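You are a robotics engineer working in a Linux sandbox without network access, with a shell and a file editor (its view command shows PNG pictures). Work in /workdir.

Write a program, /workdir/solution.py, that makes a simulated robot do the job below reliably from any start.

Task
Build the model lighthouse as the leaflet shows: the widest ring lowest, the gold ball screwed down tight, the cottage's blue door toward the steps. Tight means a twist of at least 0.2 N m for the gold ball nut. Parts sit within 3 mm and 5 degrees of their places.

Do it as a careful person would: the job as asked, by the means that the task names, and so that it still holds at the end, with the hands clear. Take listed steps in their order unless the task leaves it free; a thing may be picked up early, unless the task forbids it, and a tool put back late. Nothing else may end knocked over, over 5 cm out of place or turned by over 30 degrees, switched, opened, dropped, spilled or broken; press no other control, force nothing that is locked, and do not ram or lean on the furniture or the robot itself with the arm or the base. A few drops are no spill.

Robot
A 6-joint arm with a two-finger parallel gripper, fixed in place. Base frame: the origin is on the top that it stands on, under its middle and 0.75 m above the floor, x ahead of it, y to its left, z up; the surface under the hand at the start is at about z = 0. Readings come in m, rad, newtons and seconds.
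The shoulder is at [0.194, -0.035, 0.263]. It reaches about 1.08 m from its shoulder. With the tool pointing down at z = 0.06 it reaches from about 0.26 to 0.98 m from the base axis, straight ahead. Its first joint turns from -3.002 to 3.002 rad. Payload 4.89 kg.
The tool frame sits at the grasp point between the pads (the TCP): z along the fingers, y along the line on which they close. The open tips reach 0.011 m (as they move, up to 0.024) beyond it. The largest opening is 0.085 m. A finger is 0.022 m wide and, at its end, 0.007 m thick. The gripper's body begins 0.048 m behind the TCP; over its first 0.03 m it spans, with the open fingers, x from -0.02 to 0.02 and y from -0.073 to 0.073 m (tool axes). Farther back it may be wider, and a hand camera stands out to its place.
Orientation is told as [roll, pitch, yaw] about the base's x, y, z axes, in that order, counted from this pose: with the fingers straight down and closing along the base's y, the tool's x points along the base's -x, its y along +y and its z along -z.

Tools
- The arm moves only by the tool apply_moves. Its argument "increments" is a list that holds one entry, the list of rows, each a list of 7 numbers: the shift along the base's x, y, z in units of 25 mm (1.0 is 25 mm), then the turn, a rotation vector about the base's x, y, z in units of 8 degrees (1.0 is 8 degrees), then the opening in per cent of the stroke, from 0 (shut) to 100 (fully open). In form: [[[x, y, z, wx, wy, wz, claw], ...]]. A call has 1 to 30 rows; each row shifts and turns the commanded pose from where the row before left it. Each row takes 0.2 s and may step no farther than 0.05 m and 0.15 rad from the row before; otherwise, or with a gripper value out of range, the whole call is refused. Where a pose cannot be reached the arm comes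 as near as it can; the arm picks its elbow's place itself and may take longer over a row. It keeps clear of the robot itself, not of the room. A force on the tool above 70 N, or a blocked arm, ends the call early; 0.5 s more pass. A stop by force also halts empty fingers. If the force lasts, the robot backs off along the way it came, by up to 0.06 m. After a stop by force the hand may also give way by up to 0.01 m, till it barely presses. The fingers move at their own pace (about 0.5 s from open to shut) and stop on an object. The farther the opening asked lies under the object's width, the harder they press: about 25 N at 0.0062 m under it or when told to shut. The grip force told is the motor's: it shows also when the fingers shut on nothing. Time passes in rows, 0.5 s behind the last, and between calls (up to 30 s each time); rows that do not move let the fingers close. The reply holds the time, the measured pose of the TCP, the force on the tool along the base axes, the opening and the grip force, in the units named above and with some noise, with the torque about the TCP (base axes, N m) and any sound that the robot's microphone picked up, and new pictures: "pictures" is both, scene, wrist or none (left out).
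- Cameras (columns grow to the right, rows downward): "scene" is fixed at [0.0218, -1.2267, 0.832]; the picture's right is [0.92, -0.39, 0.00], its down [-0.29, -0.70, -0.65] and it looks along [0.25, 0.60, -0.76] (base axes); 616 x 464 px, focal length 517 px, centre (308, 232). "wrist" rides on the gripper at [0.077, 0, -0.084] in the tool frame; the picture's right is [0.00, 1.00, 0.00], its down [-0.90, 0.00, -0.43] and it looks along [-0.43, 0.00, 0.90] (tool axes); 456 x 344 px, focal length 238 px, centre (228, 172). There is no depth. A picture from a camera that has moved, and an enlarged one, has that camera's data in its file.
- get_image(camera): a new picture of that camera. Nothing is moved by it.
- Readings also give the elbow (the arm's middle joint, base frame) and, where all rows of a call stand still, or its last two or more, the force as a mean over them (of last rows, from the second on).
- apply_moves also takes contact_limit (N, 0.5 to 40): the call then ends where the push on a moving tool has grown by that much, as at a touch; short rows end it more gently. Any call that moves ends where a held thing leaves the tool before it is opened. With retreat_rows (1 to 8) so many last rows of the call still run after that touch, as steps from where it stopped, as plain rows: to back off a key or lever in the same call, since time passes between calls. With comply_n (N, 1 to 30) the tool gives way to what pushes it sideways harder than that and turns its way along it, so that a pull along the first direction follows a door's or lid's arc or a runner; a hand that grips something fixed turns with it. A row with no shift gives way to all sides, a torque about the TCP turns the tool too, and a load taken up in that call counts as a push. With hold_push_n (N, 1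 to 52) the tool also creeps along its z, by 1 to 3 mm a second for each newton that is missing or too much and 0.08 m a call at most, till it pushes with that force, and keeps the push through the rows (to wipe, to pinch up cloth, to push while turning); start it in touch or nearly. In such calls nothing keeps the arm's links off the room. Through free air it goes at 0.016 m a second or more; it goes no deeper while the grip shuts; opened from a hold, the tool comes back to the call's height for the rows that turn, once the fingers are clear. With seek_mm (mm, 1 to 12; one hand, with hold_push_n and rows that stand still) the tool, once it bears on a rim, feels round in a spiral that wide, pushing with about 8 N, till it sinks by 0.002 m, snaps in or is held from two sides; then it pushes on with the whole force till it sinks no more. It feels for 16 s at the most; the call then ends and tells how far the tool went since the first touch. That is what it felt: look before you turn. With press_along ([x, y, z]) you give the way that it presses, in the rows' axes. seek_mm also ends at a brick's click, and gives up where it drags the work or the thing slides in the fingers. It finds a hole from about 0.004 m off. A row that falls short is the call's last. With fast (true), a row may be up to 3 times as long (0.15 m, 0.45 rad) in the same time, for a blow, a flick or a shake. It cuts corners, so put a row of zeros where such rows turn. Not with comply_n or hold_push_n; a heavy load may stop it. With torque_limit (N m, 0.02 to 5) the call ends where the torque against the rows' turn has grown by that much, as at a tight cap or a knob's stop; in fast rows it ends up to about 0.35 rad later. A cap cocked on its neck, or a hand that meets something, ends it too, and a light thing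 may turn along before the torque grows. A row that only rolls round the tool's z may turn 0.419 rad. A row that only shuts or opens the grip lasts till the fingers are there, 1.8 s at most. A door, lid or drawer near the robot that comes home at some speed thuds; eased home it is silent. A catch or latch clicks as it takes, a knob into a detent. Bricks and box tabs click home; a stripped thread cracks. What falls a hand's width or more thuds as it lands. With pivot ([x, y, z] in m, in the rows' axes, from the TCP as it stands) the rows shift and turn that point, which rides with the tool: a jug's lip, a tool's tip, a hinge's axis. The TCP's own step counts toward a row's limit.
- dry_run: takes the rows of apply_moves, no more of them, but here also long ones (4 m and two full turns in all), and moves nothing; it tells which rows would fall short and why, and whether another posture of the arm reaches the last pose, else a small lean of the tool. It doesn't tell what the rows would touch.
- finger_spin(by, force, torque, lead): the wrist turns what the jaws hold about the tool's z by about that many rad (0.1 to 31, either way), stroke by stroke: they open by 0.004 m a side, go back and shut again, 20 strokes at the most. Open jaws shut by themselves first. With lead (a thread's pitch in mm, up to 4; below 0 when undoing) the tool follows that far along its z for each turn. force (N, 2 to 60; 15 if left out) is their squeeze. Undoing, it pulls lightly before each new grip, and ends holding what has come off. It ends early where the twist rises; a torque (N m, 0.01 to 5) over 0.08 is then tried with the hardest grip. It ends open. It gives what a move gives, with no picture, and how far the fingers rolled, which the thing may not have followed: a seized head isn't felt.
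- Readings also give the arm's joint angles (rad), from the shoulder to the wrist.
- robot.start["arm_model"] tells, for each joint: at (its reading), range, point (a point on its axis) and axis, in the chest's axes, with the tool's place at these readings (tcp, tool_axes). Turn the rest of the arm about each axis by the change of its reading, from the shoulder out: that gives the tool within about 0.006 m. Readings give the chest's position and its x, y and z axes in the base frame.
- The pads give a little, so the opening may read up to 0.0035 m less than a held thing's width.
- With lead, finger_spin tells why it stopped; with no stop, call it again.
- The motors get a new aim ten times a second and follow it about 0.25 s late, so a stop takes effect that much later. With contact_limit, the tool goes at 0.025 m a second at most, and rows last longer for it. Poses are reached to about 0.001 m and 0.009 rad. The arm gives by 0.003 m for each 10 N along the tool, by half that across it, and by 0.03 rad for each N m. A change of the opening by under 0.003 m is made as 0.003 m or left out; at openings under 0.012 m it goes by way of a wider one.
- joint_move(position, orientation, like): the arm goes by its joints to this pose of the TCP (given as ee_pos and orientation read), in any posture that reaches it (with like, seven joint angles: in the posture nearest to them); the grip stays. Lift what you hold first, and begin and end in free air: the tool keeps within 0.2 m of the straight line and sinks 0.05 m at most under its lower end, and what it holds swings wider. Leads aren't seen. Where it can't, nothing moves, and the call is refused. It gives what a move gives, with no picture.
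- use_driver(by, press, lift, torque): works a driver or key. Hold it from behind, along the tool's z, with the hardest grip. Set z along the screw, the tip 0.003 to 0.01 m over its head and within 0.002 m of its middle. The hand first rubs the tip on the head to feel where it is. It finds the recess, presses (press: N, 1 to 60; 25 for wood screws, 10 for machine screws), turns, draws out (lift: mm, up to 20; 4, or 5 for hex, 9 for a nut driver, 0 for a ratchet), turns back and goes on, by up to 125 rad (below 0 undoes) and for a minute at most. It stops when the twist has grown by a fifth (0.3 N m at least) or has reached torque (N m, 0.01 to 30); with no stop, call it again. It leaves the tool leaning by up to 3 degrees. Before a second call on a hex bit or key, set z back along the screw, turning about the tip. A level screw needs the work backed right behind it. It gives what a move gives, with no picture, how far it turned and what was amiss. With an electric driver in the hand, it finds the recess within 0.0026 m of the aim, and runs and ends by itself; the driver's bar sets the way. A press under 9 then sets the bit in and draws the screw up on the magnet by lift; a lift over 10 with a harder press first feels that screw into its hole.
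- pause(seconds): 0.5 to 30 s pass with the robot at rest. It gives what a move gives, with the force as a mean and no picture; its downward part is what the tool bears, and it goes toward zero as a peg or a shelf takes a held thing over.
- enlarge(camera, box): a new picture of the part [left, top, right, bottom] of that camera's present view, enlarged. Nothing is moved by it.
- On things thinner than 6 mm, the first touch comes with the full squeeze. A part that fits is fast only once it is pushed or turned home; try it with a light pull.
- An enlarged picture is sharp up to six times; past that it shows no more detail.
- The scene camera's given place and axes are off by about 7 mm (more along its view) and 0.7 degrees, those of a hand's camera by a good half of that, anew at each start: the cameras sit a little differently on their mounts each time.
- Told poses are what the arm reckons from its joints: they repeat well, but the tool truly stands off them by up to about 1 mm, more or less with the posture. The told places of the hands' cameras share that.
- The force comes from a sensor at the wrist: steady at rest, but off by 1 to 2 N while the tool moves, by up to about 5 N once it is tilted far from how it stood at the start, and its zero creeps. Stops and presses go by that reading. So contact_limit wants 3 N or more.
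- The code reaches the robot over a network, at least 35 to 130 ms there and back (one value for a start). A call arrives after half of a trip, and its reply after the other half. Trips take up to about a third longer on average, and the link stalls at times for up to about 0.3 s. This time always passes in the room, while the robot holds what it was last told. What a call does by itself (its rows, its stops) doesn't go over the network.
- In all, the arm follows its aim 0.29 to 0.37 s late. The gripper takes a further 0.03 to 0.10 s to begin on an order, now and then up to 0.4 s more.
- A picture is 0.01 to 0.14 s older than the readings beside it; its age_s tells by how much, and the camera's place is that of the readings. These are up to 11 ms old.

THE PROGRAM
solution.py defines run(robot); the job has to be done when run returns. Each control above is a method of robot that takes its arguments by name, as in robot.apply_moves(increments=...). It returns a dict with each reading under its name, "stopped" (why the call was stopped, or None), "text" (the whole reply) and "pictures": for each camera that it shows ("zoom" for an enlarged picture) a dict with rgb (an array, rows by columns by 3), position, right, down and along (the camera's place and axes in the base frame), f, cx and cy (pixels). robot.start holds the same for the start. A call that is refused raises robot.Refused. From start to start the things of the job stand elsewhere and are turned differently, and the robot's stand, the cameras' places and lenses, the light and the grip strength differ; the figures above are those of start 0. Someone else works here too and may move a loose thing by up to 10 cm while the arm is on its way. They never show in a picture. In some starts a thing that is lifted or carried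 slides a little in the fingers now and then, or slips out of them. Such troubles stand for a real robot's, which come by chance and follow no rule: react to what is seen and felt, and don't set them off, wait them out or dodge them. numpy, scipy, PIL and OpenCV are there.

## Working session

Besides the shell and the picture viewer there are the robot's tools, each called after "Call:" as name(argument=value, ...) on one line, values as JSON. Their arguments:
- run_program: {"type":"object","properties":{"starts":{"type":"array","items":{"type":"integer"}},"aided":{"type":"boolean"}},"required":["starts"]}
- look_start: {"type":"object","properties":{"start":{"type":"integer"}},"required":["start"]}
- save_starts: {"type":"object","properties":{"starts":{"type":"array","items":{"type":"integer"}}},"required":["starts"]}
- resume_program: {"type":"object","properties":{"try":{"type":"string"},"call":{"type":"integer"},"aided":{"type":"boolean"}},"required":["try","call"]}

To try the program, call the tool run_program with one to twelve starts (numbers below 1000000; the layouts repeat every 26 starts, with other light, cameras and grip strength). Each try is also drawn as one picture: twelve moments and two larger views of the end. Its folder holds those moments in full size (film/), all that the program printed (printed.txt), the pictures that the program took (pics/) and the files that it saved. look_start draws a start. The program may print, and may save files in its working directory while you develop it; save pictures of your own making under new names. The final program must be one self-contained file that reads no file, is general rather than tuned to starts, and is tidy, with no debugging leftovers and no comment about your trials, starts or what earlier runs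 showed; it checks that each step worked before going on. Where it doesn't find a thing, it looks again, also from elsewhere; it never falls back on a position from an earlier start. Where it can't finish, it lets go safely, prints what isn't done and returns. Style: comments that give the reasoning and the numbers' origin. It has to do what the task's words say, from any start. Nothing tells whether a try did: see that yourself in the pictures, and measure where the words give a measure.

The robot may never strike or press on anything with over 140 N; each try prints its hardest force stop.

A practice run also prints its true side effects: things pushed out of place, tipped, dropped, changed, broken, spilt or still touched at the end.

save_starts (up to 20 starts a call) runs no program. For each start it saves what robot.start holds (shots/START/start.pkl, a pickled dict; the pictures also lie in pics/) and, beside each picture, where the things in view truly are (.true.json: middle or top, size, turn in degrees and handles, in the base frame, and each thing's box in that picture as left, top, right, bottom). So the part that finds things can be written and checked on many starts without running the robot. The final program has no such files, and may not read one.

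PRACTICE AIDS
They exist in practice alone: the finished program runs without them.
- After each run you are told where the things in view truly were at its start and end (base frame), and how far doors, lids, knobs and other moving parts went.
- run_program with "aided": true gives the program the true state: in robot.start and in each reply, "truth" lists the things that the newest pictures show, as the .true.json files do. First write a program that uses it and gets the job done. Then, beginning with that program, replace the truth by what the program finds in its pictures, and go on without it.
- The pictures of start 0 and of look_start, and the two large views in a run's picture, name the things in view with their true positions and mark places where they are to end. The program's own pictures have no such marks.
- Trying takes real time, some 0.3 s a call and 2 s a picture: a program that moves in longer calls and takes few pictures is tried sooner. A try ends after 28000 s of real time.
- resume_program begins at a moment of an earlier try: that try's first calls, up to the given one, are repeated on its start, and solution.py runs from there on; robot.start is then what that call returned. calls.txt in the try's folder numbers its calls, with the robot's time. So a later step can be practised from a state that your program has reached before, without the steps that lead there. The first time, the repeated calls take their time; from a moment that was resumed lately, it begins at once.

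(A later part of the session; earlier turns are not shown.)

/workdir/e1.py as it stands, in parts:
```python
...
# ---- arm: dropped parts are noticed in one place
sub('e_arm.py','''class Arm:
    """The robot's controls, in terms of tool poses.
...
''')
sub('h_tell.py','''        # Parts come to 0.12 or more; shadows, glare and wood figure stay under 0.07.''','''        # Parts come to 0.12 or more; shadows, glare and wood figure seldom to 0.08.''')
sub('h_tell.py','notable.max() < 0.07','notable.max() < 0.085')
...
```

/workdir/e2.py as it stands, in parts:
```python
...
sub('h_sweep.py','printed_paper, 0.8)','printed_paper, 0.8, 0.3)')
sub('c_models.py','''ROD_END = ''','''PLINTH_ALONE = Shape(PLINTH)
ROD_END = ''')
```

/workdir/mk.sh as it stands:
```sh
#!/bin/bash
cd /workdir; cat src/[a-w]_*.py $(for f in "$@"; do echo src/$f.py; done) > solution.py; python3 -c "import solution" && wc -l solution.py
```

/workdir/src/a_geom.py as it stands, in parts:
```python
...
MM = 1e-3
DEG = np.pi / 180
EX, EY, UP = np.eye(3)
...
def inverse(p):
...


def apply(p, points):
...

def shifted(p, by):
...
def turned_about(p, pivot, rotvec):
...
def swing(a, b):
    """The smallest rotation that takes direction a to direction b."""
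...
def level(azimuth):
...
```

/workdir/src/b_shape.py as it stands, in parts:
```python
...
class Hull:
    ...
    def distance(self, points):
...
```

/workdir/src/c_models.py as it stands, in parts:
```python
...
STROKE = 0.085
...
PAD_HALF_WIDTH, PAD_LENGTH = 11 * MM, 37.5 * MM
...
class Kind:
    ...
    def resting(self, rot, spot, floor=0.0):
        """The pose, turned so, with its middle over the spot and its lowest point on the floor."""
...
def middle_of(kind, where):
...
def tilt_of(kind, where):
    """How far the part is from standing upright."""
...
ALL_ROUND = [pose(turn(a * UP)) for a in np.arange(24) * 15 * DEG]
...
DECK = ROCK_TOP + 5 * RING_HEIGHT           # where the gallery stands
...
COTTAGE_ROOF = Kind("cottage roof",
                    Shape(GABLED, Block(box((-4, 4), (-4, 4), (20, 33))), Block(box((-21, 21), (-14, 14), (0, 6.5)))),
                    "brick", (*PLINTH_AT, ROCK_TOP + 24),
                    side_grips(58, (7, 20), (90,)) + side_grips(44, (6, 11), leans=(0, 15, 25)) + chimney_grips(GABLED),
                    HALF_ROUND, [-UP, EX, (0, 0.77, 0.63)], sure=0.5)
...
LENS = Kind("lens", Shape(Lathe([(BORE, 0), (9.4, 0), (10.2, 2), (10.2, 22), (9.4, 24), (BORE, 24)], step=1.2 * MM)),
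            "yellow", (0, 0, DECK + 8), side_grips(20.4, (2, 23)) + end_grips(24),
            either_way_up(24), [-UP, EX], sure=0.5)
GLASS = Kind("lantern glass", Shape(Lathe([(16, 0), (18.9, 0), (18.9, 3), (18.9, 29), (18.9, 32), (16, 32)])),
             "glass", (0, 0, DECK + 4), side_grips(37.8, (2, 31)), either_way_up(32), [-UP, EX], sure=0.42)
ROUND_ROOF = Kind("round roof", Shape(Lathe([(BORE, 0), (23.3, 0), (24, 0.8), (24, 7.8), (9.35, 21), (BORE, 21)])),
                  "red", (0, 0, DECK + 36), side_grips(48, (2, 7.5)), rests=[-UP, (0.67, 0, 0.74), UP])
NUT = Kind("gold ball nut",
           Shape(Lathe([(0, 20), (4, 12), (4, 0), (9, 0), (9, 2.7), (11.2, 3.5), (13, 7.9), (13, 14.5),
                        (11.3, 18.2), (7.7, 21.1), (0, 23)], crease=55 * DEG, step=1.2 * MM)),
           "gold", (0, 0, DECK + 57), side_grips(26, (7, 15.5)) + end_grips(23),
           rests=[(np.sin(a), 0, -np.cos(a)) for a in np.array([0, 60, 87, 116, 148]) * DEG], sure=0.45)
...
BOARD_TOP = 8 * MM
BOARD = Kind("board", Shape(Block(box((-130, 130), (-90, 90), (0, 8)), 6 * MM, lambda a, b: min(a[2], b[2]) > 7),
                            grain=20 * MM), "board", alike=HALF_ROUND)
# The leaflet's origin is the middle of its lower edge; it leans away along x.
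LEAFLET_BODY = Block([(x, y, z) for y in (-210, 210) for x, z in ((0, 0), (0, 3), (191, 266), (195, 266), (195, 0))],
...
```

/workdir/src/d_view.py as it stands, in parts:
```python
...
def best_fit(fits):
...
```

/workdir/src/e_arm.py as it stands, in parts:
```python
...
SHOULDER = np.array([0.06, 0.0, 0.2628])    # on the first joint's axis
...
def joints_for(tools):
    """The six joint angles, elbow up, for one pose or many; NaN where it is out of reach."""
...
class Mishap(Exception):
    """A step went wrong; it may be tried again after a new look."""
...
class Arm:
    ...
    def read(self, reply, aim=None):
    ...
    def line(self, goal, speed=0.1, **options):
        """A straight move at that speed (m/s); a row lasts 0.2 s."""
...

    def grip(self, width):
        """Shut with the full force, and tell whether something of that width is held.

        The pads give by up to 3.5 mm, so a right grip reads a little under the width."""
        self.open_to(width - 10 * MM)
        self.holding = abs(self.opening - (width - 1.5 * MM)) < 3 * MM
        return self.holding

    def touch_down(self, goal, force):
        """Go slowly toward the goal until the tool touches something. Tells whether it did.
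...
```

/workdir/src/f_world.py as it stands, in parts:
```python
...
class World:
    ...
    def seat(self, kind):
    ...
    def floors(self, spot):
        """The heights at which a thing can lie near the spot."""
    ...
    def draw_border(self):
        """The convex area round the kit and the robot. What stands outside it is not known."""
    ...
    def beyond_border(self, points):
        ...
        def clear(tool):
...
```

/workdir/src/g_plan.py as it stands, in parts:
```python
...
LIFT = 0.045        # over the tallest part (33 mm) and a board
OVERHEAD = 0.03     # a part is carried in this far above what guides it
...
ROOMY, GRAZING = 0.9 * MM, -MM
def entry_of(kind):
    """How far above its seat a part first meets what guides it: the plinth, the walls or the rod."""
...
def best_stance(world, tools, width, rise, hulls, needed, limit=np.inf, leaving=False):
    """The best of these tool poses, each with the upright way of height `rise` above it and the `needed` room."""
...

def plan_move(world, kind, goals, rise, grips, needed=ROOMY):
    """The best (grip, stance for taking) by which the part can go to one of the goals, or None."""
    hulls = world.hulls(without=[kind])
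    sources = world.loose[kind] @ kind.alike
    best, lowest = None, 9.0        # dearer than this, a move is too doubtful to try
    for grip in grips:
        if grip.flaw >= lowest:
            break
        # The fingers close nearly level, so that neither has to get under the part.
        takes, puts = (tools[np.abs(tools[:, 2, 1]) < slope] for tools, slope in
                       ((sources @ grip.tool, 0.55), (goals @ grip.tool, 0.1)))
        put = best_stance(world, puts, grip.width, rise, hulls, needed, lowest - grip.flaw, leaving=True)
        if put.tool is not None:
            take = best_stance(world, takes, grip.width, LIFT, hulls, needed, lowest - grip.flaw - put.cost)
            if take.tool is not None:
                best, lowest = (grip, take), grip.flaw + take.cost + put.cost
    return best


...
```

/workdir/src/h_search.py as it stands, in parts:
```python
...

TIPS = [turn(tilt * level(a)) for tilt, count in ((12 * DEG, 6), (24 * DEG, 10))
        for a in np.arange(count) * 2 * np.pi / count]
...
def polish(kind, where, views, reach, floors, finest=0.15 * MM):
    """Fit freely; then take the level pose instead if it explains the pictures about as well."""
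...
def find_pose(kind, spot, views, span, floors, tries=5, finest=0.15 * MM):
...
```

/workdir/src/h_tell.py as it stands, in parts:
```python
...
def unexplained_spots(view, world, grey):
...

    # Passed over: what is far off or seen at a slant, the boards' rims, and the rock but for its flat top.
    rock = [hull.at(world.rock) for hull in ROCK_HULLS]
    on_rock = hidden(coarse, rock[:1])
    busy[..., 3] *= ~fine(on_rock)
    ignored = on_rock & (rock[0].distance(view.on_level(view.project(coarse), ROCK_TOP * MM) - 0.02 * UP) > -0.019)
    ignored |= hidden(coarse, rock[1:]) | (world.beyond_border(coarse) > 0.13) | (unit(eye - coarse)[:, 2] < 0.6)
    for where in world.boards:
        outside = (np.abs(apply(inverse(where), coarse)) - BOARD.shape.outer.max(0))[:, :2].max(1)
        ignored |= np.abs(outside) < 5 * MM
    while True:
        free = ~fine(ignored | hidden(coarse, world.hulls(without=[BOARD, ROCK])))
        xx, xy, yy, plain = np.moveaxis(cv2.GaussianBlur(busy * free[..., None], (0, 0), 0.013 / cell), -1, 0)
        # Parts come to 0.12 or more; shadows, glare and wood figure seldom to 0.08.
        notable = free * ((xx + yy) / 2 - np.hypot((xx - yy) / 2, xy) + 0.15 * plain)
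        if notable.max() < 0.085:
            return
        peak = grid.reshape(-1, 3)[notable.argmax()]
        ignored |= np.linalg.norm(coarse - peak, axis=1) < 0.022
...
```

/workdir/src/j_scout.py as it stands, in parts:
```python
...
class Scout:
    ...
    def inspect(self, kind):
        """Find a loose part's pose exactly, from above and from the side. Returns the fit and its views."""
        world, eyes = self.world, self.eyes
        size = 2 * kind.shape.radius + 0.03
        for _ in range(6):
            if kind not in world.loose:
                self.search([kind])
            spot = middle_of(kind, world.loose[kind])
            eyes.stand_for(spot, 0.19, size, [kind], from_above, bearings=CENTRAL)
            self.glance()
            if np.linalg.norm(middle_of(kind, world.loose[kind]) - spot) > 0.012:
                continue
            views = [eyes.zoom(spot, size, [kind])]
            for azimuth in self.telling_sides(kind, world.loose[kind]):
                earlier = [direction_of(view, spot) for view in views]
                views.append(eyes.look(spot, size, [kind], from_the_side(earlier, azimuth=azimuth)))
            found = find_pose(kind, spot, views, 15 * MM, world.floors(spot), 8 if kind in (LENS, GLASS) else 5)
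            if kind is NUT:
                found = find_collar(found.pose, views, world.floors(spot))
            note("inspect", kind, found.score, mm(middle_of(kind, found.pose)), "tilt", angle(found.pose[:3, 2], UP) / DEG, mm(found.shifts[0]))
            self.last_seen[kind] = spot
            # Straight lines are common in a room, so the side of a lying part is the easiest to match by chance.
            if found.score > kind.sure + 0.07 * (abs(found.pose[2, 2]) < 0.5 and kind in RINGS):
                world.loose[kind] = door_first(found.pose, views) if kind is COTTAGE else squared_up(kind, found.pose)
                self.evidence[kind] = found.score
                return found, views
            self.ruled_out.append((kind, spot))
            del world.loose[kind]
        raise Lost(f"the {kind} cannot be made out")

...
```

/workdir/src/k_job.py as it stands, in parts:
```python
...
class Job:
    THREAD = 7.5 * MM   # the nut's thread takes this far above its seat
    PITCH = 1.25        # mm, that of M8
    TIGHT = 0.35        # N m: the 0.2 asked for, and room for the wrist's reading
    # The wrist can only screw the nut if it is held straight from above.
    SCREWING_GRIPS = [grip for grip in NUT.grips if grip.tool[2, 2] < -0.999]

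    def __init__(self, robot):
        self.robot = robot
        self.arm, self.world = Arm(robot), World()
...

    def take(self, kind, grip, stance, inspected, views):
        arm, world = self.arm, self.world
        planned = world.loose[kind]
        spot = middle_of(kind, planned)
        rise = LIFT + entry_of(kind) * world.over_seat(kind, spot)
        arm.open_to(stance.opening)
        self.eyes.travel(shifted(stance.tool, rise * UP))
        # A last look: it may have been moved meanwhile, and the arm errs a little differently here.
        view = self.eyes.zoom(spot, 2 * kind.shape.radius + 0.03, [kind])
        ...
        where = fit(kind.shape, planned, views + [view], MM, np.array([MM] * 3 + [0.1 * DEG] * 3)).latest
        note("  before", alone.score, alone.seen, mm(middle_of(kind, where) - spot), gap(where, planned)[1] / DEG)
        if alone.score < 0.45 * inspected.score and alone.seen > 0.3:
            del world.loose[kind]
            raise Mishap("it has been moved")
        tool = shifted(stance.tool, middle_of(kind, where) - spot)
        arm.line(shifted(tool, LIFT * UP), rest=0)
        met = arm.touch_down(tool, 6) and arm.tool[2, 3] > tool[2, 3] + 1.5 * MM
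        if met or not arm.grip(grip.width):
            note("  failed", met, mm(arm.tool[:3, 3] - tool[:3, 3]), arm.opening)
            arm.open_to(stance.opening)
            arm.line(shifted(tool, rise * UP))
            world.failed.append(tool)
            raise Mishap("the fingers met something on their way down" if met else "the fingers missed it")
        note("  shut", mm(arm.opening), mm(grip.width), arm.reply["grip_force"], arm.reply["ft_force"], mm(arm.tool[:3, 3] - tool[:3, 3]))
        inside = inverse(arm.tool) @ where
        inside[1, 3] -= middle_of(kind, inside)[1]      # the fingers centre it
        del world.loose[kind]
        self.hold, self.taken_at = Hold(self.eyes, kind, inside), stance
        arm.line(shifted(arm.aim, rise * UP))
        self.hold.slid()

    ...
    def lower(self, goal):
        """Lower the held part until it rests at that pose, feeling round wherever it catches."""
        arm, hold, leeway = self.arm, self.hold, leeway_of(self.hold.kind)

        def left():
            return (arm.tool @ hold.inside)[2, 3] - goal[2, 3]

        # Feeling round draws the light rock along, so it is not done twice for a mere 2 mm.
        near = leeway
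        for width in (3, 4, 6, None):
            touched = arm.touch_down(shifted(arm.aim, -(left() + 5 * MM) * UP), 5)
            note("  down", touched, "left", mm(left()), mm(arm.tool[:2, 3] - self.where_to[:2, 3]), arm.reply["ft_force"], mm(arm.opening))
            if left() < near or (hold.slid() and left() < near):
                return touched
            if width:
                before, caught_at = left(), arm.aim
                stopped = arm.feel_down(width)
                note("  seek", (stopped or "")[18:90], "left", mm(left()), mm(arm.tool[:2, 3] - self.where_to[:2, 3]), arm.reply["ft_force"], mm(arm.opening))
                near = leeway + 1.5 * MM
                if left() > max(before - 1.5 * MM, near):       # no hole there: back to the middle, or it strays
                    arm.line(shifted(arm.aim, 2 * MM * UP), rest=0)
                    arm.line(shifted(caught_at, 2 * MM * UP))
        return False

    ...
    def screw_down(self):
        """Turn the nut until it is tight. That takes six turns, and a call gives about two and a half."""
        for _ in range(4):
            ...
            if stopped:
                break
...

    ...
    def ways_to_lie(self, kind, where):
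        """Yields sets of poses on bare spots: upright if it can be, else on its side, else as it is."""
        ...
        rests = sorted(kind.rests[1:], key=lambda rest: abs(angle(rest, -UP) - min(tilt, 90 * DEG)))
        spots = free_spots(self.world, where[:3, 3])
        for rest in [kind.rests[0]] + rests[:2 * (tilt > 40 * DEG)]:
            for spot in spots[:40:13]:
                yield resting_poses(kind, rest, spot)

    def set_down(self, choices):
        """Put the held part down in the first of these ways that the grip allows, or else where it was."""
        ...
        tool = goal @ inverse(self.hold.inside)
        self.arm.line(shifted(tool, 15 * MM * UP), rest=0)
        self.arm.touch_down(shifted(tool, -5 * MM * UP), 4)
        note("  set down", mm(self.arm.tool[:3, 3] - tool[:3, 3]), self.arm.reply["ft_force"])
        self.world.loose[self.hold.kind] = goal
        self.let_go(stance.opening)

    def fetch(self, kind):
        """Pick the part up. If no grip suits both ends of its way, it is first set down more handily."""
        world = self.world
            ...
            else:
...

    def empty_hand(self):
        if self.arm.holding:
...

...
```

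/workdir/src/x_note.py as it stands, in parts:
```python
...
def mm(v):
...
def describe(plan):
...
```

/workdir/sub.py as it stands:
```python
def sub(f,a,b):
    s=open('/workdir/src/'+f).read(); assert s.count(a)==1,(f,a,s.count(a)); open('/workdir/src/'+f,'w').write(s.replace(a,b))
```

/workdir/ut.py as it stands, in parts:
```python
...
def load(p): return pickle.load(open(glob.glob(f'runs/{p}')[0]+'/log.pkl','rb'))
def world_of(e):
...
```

```bash
cd /workdir && python3 - <<'E'
from sub import sub
s=open('src/g_plan.py').read()
i=s.index("def plan_move(")
s=s[:i]+'''def plan_move(world, kind, goals, rise, grips, needed, skew):
    """The best (grip, stance for taking) by which the part can go to one of the goals, or None.

    With `skew` the hand stands turned by that much about the upright, and twists the part square as it shuts."""
    hulls, where = world.hulls(without=[kind]), world.loose[kind]
    sources = turned_about(where, middle_of(kind, where), skew * UP) @ kind.alike
    best, lowest = None, 9.0        # dearer than this, a move is too doubtful to try
    for grip in grips:
        if grip.flaw >= lowest:
            break
        # The fingers close nearly level, so that neither has to get under the part.
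        takes, puts = (tools[np.abs(tools[:, 2, 1]) < slope] for tools, slope in
                       ((sources @ grip.tool, 0.55), (goals @ grip.tool, 0.1)))
        width = grip.width + 4 * PAD_HALF_WIDTH * abs(np.sin(skew))
        take = best_stance(world, takes, width, LIFT, hulls, needed, lowest - grip.flaw)
        if take.tool is not None and take.opening <= STROKE:
            put = best_stance(world, puts, grip.width, rise, hulls, needed, lowest - grip.flaw - take.cost, True)
            if put.tool is not None:
                best, lowest = (grip, take), grip.flaw + take.cost + put.cost
    return best


def free_spots(world, kind, near):
    """Up to four bare places in easy reach, on the table or a board; roomy and near ones first."""
    spots = np.array([SHOULDER * [1, 1, 0] + r * level(a) for r in np.arange(0.42, 0.78, 0.02)
                      for a in np.arange(-np.pi, np.pi, 0.04)])
    usable, room = world.beyond_border(spots) < -0.04, np.full(len(spots), 0.14)
    for where in world.boards:
        outside = beyond_board(where, spots)
        spots[outside < 0, 2] = BOARD_TOP
        usable &= np.abs(outside) > kind.shape.radius + 0.01
    for hull in world.hulls(without=[BOARD, kind]):
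        room = np.minimum(room, hull.distance(spots + 4 * MM * UP))
    usable &= room > kind.shape.radius + 0.03
    out = []
    for k in np.argsort(np.linalg.norm(spots - near, axis=1) - 6 * room):
        if usable[k] and all(np.linalg.norm(spots[k] - other) > 0.1 for other in out):
            out.append(spots[k])
    return out[:4]


def resting_poses(kind, rest, spot):
    """All the ways in which the part can lie on that side at the spot."""
    spins = ALL_ROUND[:1] if kind.round and abs(rest[2]) > 0.99 else ALL_ROUND[::2]
    return np.array([kind.resting(spin[:3, :3] @ swing(rest, -UP), spot, spot[2]) @ alike
                     for spin in spins for alike in kind.alike])
'''
open('src/g_plan.py','w').write(s)
sub('c_models.py',"""# The leaflet's origin is""",'''

def beyond_board(board, points):
    return (np.abs(apply(inverse(board), points)) - BOARD.shape.outer.max(0))[:, :2].max(1)


# The leaflet's origin is''')
sub('h_tell.py',"""        outside = (np.abs(apply(inverse(where), coarse)) - BOARD.shape.outer.max(0))[:, :2].max(1)
        ignored |= np.abs(outside) < 5 * MM
""","""        ignored |= np.abs(beyond_board(where, coarse)) < 5 * MM
""")
sub('h_search.py',"((12 * DEG, 6), (24 * DEG, 10))","((11 * DEG, 6), (21 * DEG, 10), (30 * DEG, 14))")
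sub('j_scout.py',"""            found = find_pose(kind, spot, views, 15 * MM, world.floors(spot), 8 if kind in (LENS, GLASS) else 5)
""","""            found = best_fit([find_pose(kind, spot, views, 15 * MM, world.floors(spot), 8 if kind in (LENS, GLASS) else 5),
                              polish(kind, world.loose[kind], views, 3 * MM, world.floors(spot))])
""")
sub('k_job.py',"THREAD = 7.5 * MM   #","THREAD = 9 * MM     #")
sub('k_job.py',"That takes six turns","That takes seven turns")
sub('k_job.py',"near = leeway + 1.5 * MM","near = 1.4 * leeway")
sub('k_job.py',"""        spots = free_spots(self.world, where[:3, 3])
""","""        spots = free_spots(self.world, kind, where[:3, 3])
""")
sub('k_job.py',"for spot in spots[:40:13]:","for spot in spots:")
sub('k_job.py',"""        self.arm.line(shifted(tool, 15 * MM * UP), rest=0)
        self.arm.touch_down(shifted(tool, -5 * MM * UP), 4)
        note("  set down", mm(self.arm.tool[:3, 3] - tool[:3, 3]), self.arm.reply["ft_force"])
""","""        self.arm.touch_down(shifted(tool, -5 * MM * UP), 4)
        note("  set down", mm(self.arm.tool[:3, 3] - tool[:3, 3]), self.arm.reply["ft_force"])
        if self.arm.tool[2, 3] > tool[2, 3] + 10 * MM and stance is not self.taken_at:
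            self.arm.line(shifted(tool, LIFT * UP))
            self.world.failed.append(tool)
            raise Mishap("something is in the way of setting it down")
""")
s=open('src/k_job.py').read()
i=s.index("    def fetch(self, kind):"); j=s.index("    def empty_hand")
s=s[:i]+'''    def choose_move(self, kind):
        """Returns (grip, stance, skew, poses to set it down in). The last is None if it can go straight to its seat."""
        world, where = self.world, self.world.loose[kind]
        staged = list(self.ways_to_lie(kind, where))
        # Taken as it lies on its side, a part would face the camera with its flank, which tells its place poorly.
        upright = tilt_of(kind, where) < (20 if kind is NUT else 40) * DEG
        for skew, needed in itertools.product(np.array([0, 12, -12, 24, -24]) * DEG, (ROOMY, GRAZING)):
            for goals in [None] * (upright and not skew) + staged:
                if goals is None:
                    plan = plan_move(world, kind, world.seat(kind) @ kind.alike, entry_of(kind) + OVERHEAD,
                                     self.SCREWING_GRIPS if kind is NUT else kind.grips, needed, skew)
                else:
                    plan = plan_move(world, kind, goals, LIFT, kind.grips, needed, skew)
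                if plan:
                    note("plan" if goals is None else "restage %s" % mm(goals[0][:3, 3]), kind, mm(needed), skew / DEG, describe(plan))
                    return *plan, skew, goals
        world.failed.clear()
        raise Mishap("no grip can reach it")

    def fetch(self, kind):
        """Pick the part up. If no grip suits both ends of its way, it is first set down more handily."""
        for _ in range(4):
            inspected, views = self.scout.inspect(kind)
            grip, stance, skew, goals = self.choose_move(kind)
            self.take(kind, grip, stance, skew, inspected, views)
            if goals is None:
                return
            self.set_down([goals])
        raise Mishap("it could not be set down handily")

'''+s[j:]
open('src/k_job.py','w').write(s)
sub('k_job.py',"def take(self, kind, grip, stance, inspected, views):","def take(self, kind, grip, stance, skew, inspected, views):")
sub('k_job.py',"if met or not arm.grip(grip.width):","if met or not arm.grip(grip.width, 3 * MM + 0.04 * abs(skew)):")
sub('k_job.py',"""        inside = inverse(arm.tool) @ where
""","""        if arm.opening < grip.width + 1.5 * MM:         # flat between the pads
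            where = turned_about(where, middle_of(kind, where), skew * UP)
        inside = inverse(arm.tool) @ where
""")
sub('e_arm.py','''    def grip(self, width):
        """Shut with the full force, and tell whether something of that width is held.
''','''    def grip(self, width, excess):
        """Shut with the full force, and tell whether something of that width, or up to `excess` more, is held.
''')
sub('e_arm.py',"abs(self.opening - (width - 1.5 * MM)) < 3 * MM","width - 4.5 * MM < self.opening < width + excess")
sub('k_job.py',"3 * MM + 0.04 * abs(skew)","1.5 * MM + 0.04 * abs(skew)")
E
./mk.sh x_note y_dev
cat > w7.py <<'E'
exec(open('bl.py').read())
exec(open('src/x_note.py').read())
def note(*w): print('  ',*[round(x,2) if isinstance(x,float) else x for x in w],flush=True)
for p,k,n in (('019_start107',LENS,(334,362)),('019_start125',COTTAGE_ROOF,(85,90))):
    L=load(p)
    es=[e for e in L['log'] if e['kind']==k.name]
    cases=[[e for e in es if e['stack'][1]=='take'][0]] if k is LENS else []
    cases+=[[e for e in es if e['n']>n[1]][0]]
    for e in cases:
        W=world_of(e); W.held=None; keep=W.loose; W.loose={}; W.draw_border(); W.loose=keep
        print(p,[mm(s) for s in free_spots(W,k,W.loose[k][:3,3])])
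        J=Job.__new__(Job); J.world=W; t=time.time()
        try: r=J.choose_move(k); print('  ',np.round(joints_for(r[1].tool),2),mm(r[0].width))
        except Mishap as m: print(m)
        print('  ',round(time.time()-t,1),'s')
E
OMP_NUM_THREADS=1 timeout 550 python3 w7.py; cat t4.py
```

```text
2320 solution.py
019_start107 [[349.0, -432.3, 0.0], [320.6, -329.4, 8.0], [105.8, -417.5, 0.0], [234.8, -381.9, 0.0]]
   restage [337.0, -432.3, 10.2] lens 0.9 0.0 lean 65 tip [4.6, 0.0, 14.3] flaw 0.87 cost 0.25 open 12
   [-1.62  1.2   0.69  1.46  1.59 -0.04] 20.4
   10.4 s
019_start107 [[349.0, -432.3, 0.0], [320.6, -329.4, 8.0], [234.8, -381.9, 0.0], [105.8, -417.5, 0.0]]
   restage [348.9, -432.3, 0.0] lens 0.9 0.0 lean 35 tip [1.7, 0.0, 9.6] flaw 0.31 cost 0.82 open 12
   [-1.22  1.05  1.14  1.24  1.71 -0.1 ] 20.4
   1.1 s
019_start125 [[413.1, -485.1, 0.0], [202.9, -746.4, 0.0], [295.1, -463.8, 0.0]]
   restage [413.1, -485.1, 0.0] cottage roof 0.9 -12.0 lean -65 tip [-0.0, -6.7, 19.9] flaw 1.69 cost 1.28 open 21
   [-1.44  1.48  0.33  2.1   1.02  2.09] 58.0
   4.8 s
exec(open('ut.py').read())
def true_world(T):
    W=World()
    W.rock=true_rock(T); W.boards=true_boards(T); W.leaflet=true_leaflet(T)
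    for n,k in NAMES.items():
        if n in T:
            t=T[n]; rot=turn(UP*t['yaw']*DEG)
            if t['tilt']>55: rot=rot@turn(EY*np.pi/2)
            W.loose[k]=k.resting(rot,np.array(t['centre']),0.008 if t['centre'][2]>k.height/2+0.003 else 0)
    W.draw_border(); return W
if __name__=='__main__':
  for p in DATA:
    T=truth_in(p); W=true_world(T); fan=apply(W.leaflet,[0.012,0.856,0]); t=time.time(); out=[]
    head=(int(p[-2:])%26,len(W.loose),round(float(W.beyond_border(fan))-0.134,3))
    for k in PARTS:
        if k in W.loose:
            W.loose[k]=squared_up(k,W.loose[k])
            grips=[g for g in k.grips if k is not NUT or g.tool[2,2]<-0.999]
            p=plan_move(W,k,W.seat(k)@k.alike,entry_of(k)+OVERHEAD,grips)
            out.append('--' if p is None else '%d'%round(np.arctan2(-p[0].tool[2,0],-p[0].tool[2,2])/DEG))
            del W.loose[k]
        W.built.append(k)
    print(head,' '.join(out),round(time.time()-t,1),[(NAMES[n].name[:9],T[n]['tilt']) for n in NAMES if T[n]['tilt']>20],{tuple(t['size']) for n,t in T.items() if 'board' in n},flush=True)
```

```bash
cd /workdir && ls -ld --time-style=full-iso runs/019*/printed.txt | awk '{print $7,$9}'; for s in 104 53; do awk '{print $4}' runs/019_start$s/calls.txt | sort | uniq -c | tr '\n' ' '; echo; done; grep -c . runs/019_start104/notes.txt; grep -e '^==' runs/019_start104/notes.txt | awk '{printf "%s/%s ", $(NF-2), $NF}'; echo; cat runs/019*/notes.txt | grep -e '  seated' | awk '{printf "%s %s%s%s %s; ", $2,$4,$5,$6,$7}' | cut -c1-2500
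```

```text
23:15:50.396075426 runs/019_start104/printed.txt
23:02:04.476040590 runs/019_start107/printed.txt
23:14:31.128072082 runs/019_start124/printed.txt
23:08:51.932057776 runs/019_start125/printed.txt
23:17:52.536080577 runs/019_start53/printed.txt
23:16:30.676077125 runs/019_start65/printed.txt
    294 apply_moves     195 enlarge       3 finger_spin      37 get_image 
    292 apply_moves     188 enlarge       3 finger_spin      24 get_image 
248
43/80.0 77/153.7 109/207.6 219/451.3 260/524.7 301/591.1 332/647.4 363/700.6 394/751.0 432/807.2 463/852.4 495/898.9 
0.79 [-1.1,1.6,0.1] 0.04; 0.75 [2.3,0.9,-0.3] 0.05; 0.77 [0.4,0.1,0.7] 0.45; 0.76 [0.3,-1.0,-0.7] 0.64; 0.77 [1.2,-0.1,1.0] 0.62; 0.73 [-0.3,0.5,-0.7] 0.97; 0.73 [0.4,1.2,0.6] 0.82; 0.56 [0.4,-0.2,-0.1] 0.17; 0.76 [0.6,0.6,1.7] 0.08; 0.5 [0.5,1.7,1.7] 0.51; 0.68 [0.4,-0.2,0.3] 1.69; 0.68 [0.5,1.4,0.8] 3.68; 0.91 [-0.6,-0.6,0.6] 0.45; 0.8 [2.0,1.1,0.2] 0.14; 0.77 [-0.1,-0.7,0.3] 0.32; 0.72 [0.8,1.1,0.1] 0.88; 0.79 [0.3,-0.5,0.3] 0.63; 0.76 [-0.0,1.2,-0.0] 0.65; 0.81 [0.1,1.8,0.3] 0.81; 0.58 [0.0,1.4,0.6] 0.14; 0.88 [-0.9,0.3,0.7] 0.15; 0.82 [-0.7,0.2,0.5] 0.12; 0.78 [0.3,-0.0,0.8] 0.32; 0.76 [-0.4,-0.1,0.2] 0.89; 0.79 [0.0,-0.2,0.9] 0.65; 0.8 [-1.3,0.2,0.3] 0.62; 0.85 [-0.9,0.9,0.8] 0.69; 0.59 [-0.6,-0.6,0.8] 0.1; 0.77 [-0.4,1.1,2.2] 0.28; 0.54 [0.4,1.3,2.7] 0.3; 0.73 [-0.2,0.7,1.4] 0.69; 0.76 [-1.7,2.4,2.1] 1.77; 0.77 [0.3,0.1,0.4] 0.35; 0.84 [0.1,0.5,0.7] 0.3; 0.82 [0.9,1.4,0.5] 0.17; 0.82 [0.1,1.3,0.6] 0.5; 0.79 [-0.1,-1.2,-0.1] 0.67; 0.77 [-0.1,0.0,0.8] 0.55; 0.75 [0.7,0.3,-0.1] 0.85; 0.82 [1.2,1.3,1.0] 0.63; 0.62 [0.0,0.5,0.8] 0.17; 0.74 [0.7,0.2,2.1] 0.37; 0.5 [0.2,-2.0,1.6] 0.9; 0.74 [0.2,1.2,1.6] 0.85; 0.72 [1.5,1.8,1.7] 1.93; 0.85 [0.8,0.2,0.6] 0.37; 0.8 [0.3,0.4,0.6] 0.53; 0.76 [0.3,-1.1,1.0] 0.41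; 0.69 [0.4,-0.7,-0.2] 1.07; 0.77 [1.0,-1.6,1.2] 0.49; 0.76 [-0.1,0.1,0.2] 0.54; 0.8 [0.3,1.3,0.9] 0.23; 0.48 [-0.7,1.8,1.4] 0.84; 0.76 [1.3,0.3,2.0] 0.37; 0.46 [2.0,-0.8,1.2] 1.34; 0.71 [0.8,0.3,1.1] 1.11; 0.71 [2.0,0.7,1.2] 1.3; 
```

```bash
cd /workdir && python3 - <<'E'
from sub import sub
sub('c_models.py',"(0, 0, DECK + 8)","(0, 0, DECK + 9)")
sub('c_models.py',"(0, 0, DECK + 4)","(0, 0, DECK + 5)")
sub('c_models.py',"(0, 0, DECK + 36)","(0, 0, DECK + 36.7)")
sub('c_models.py',"(0, 0, DECK + 57)","(0, 0, DECK + 57.7)")
sub('k_job.py',"THREAD = 9 * MM     #","THREAD = 8.3 * MM   #")
E
./mk.sh x_note y_dev; rm -f runs/018_*/log.pkl
```

```text
2320 solution.py
```

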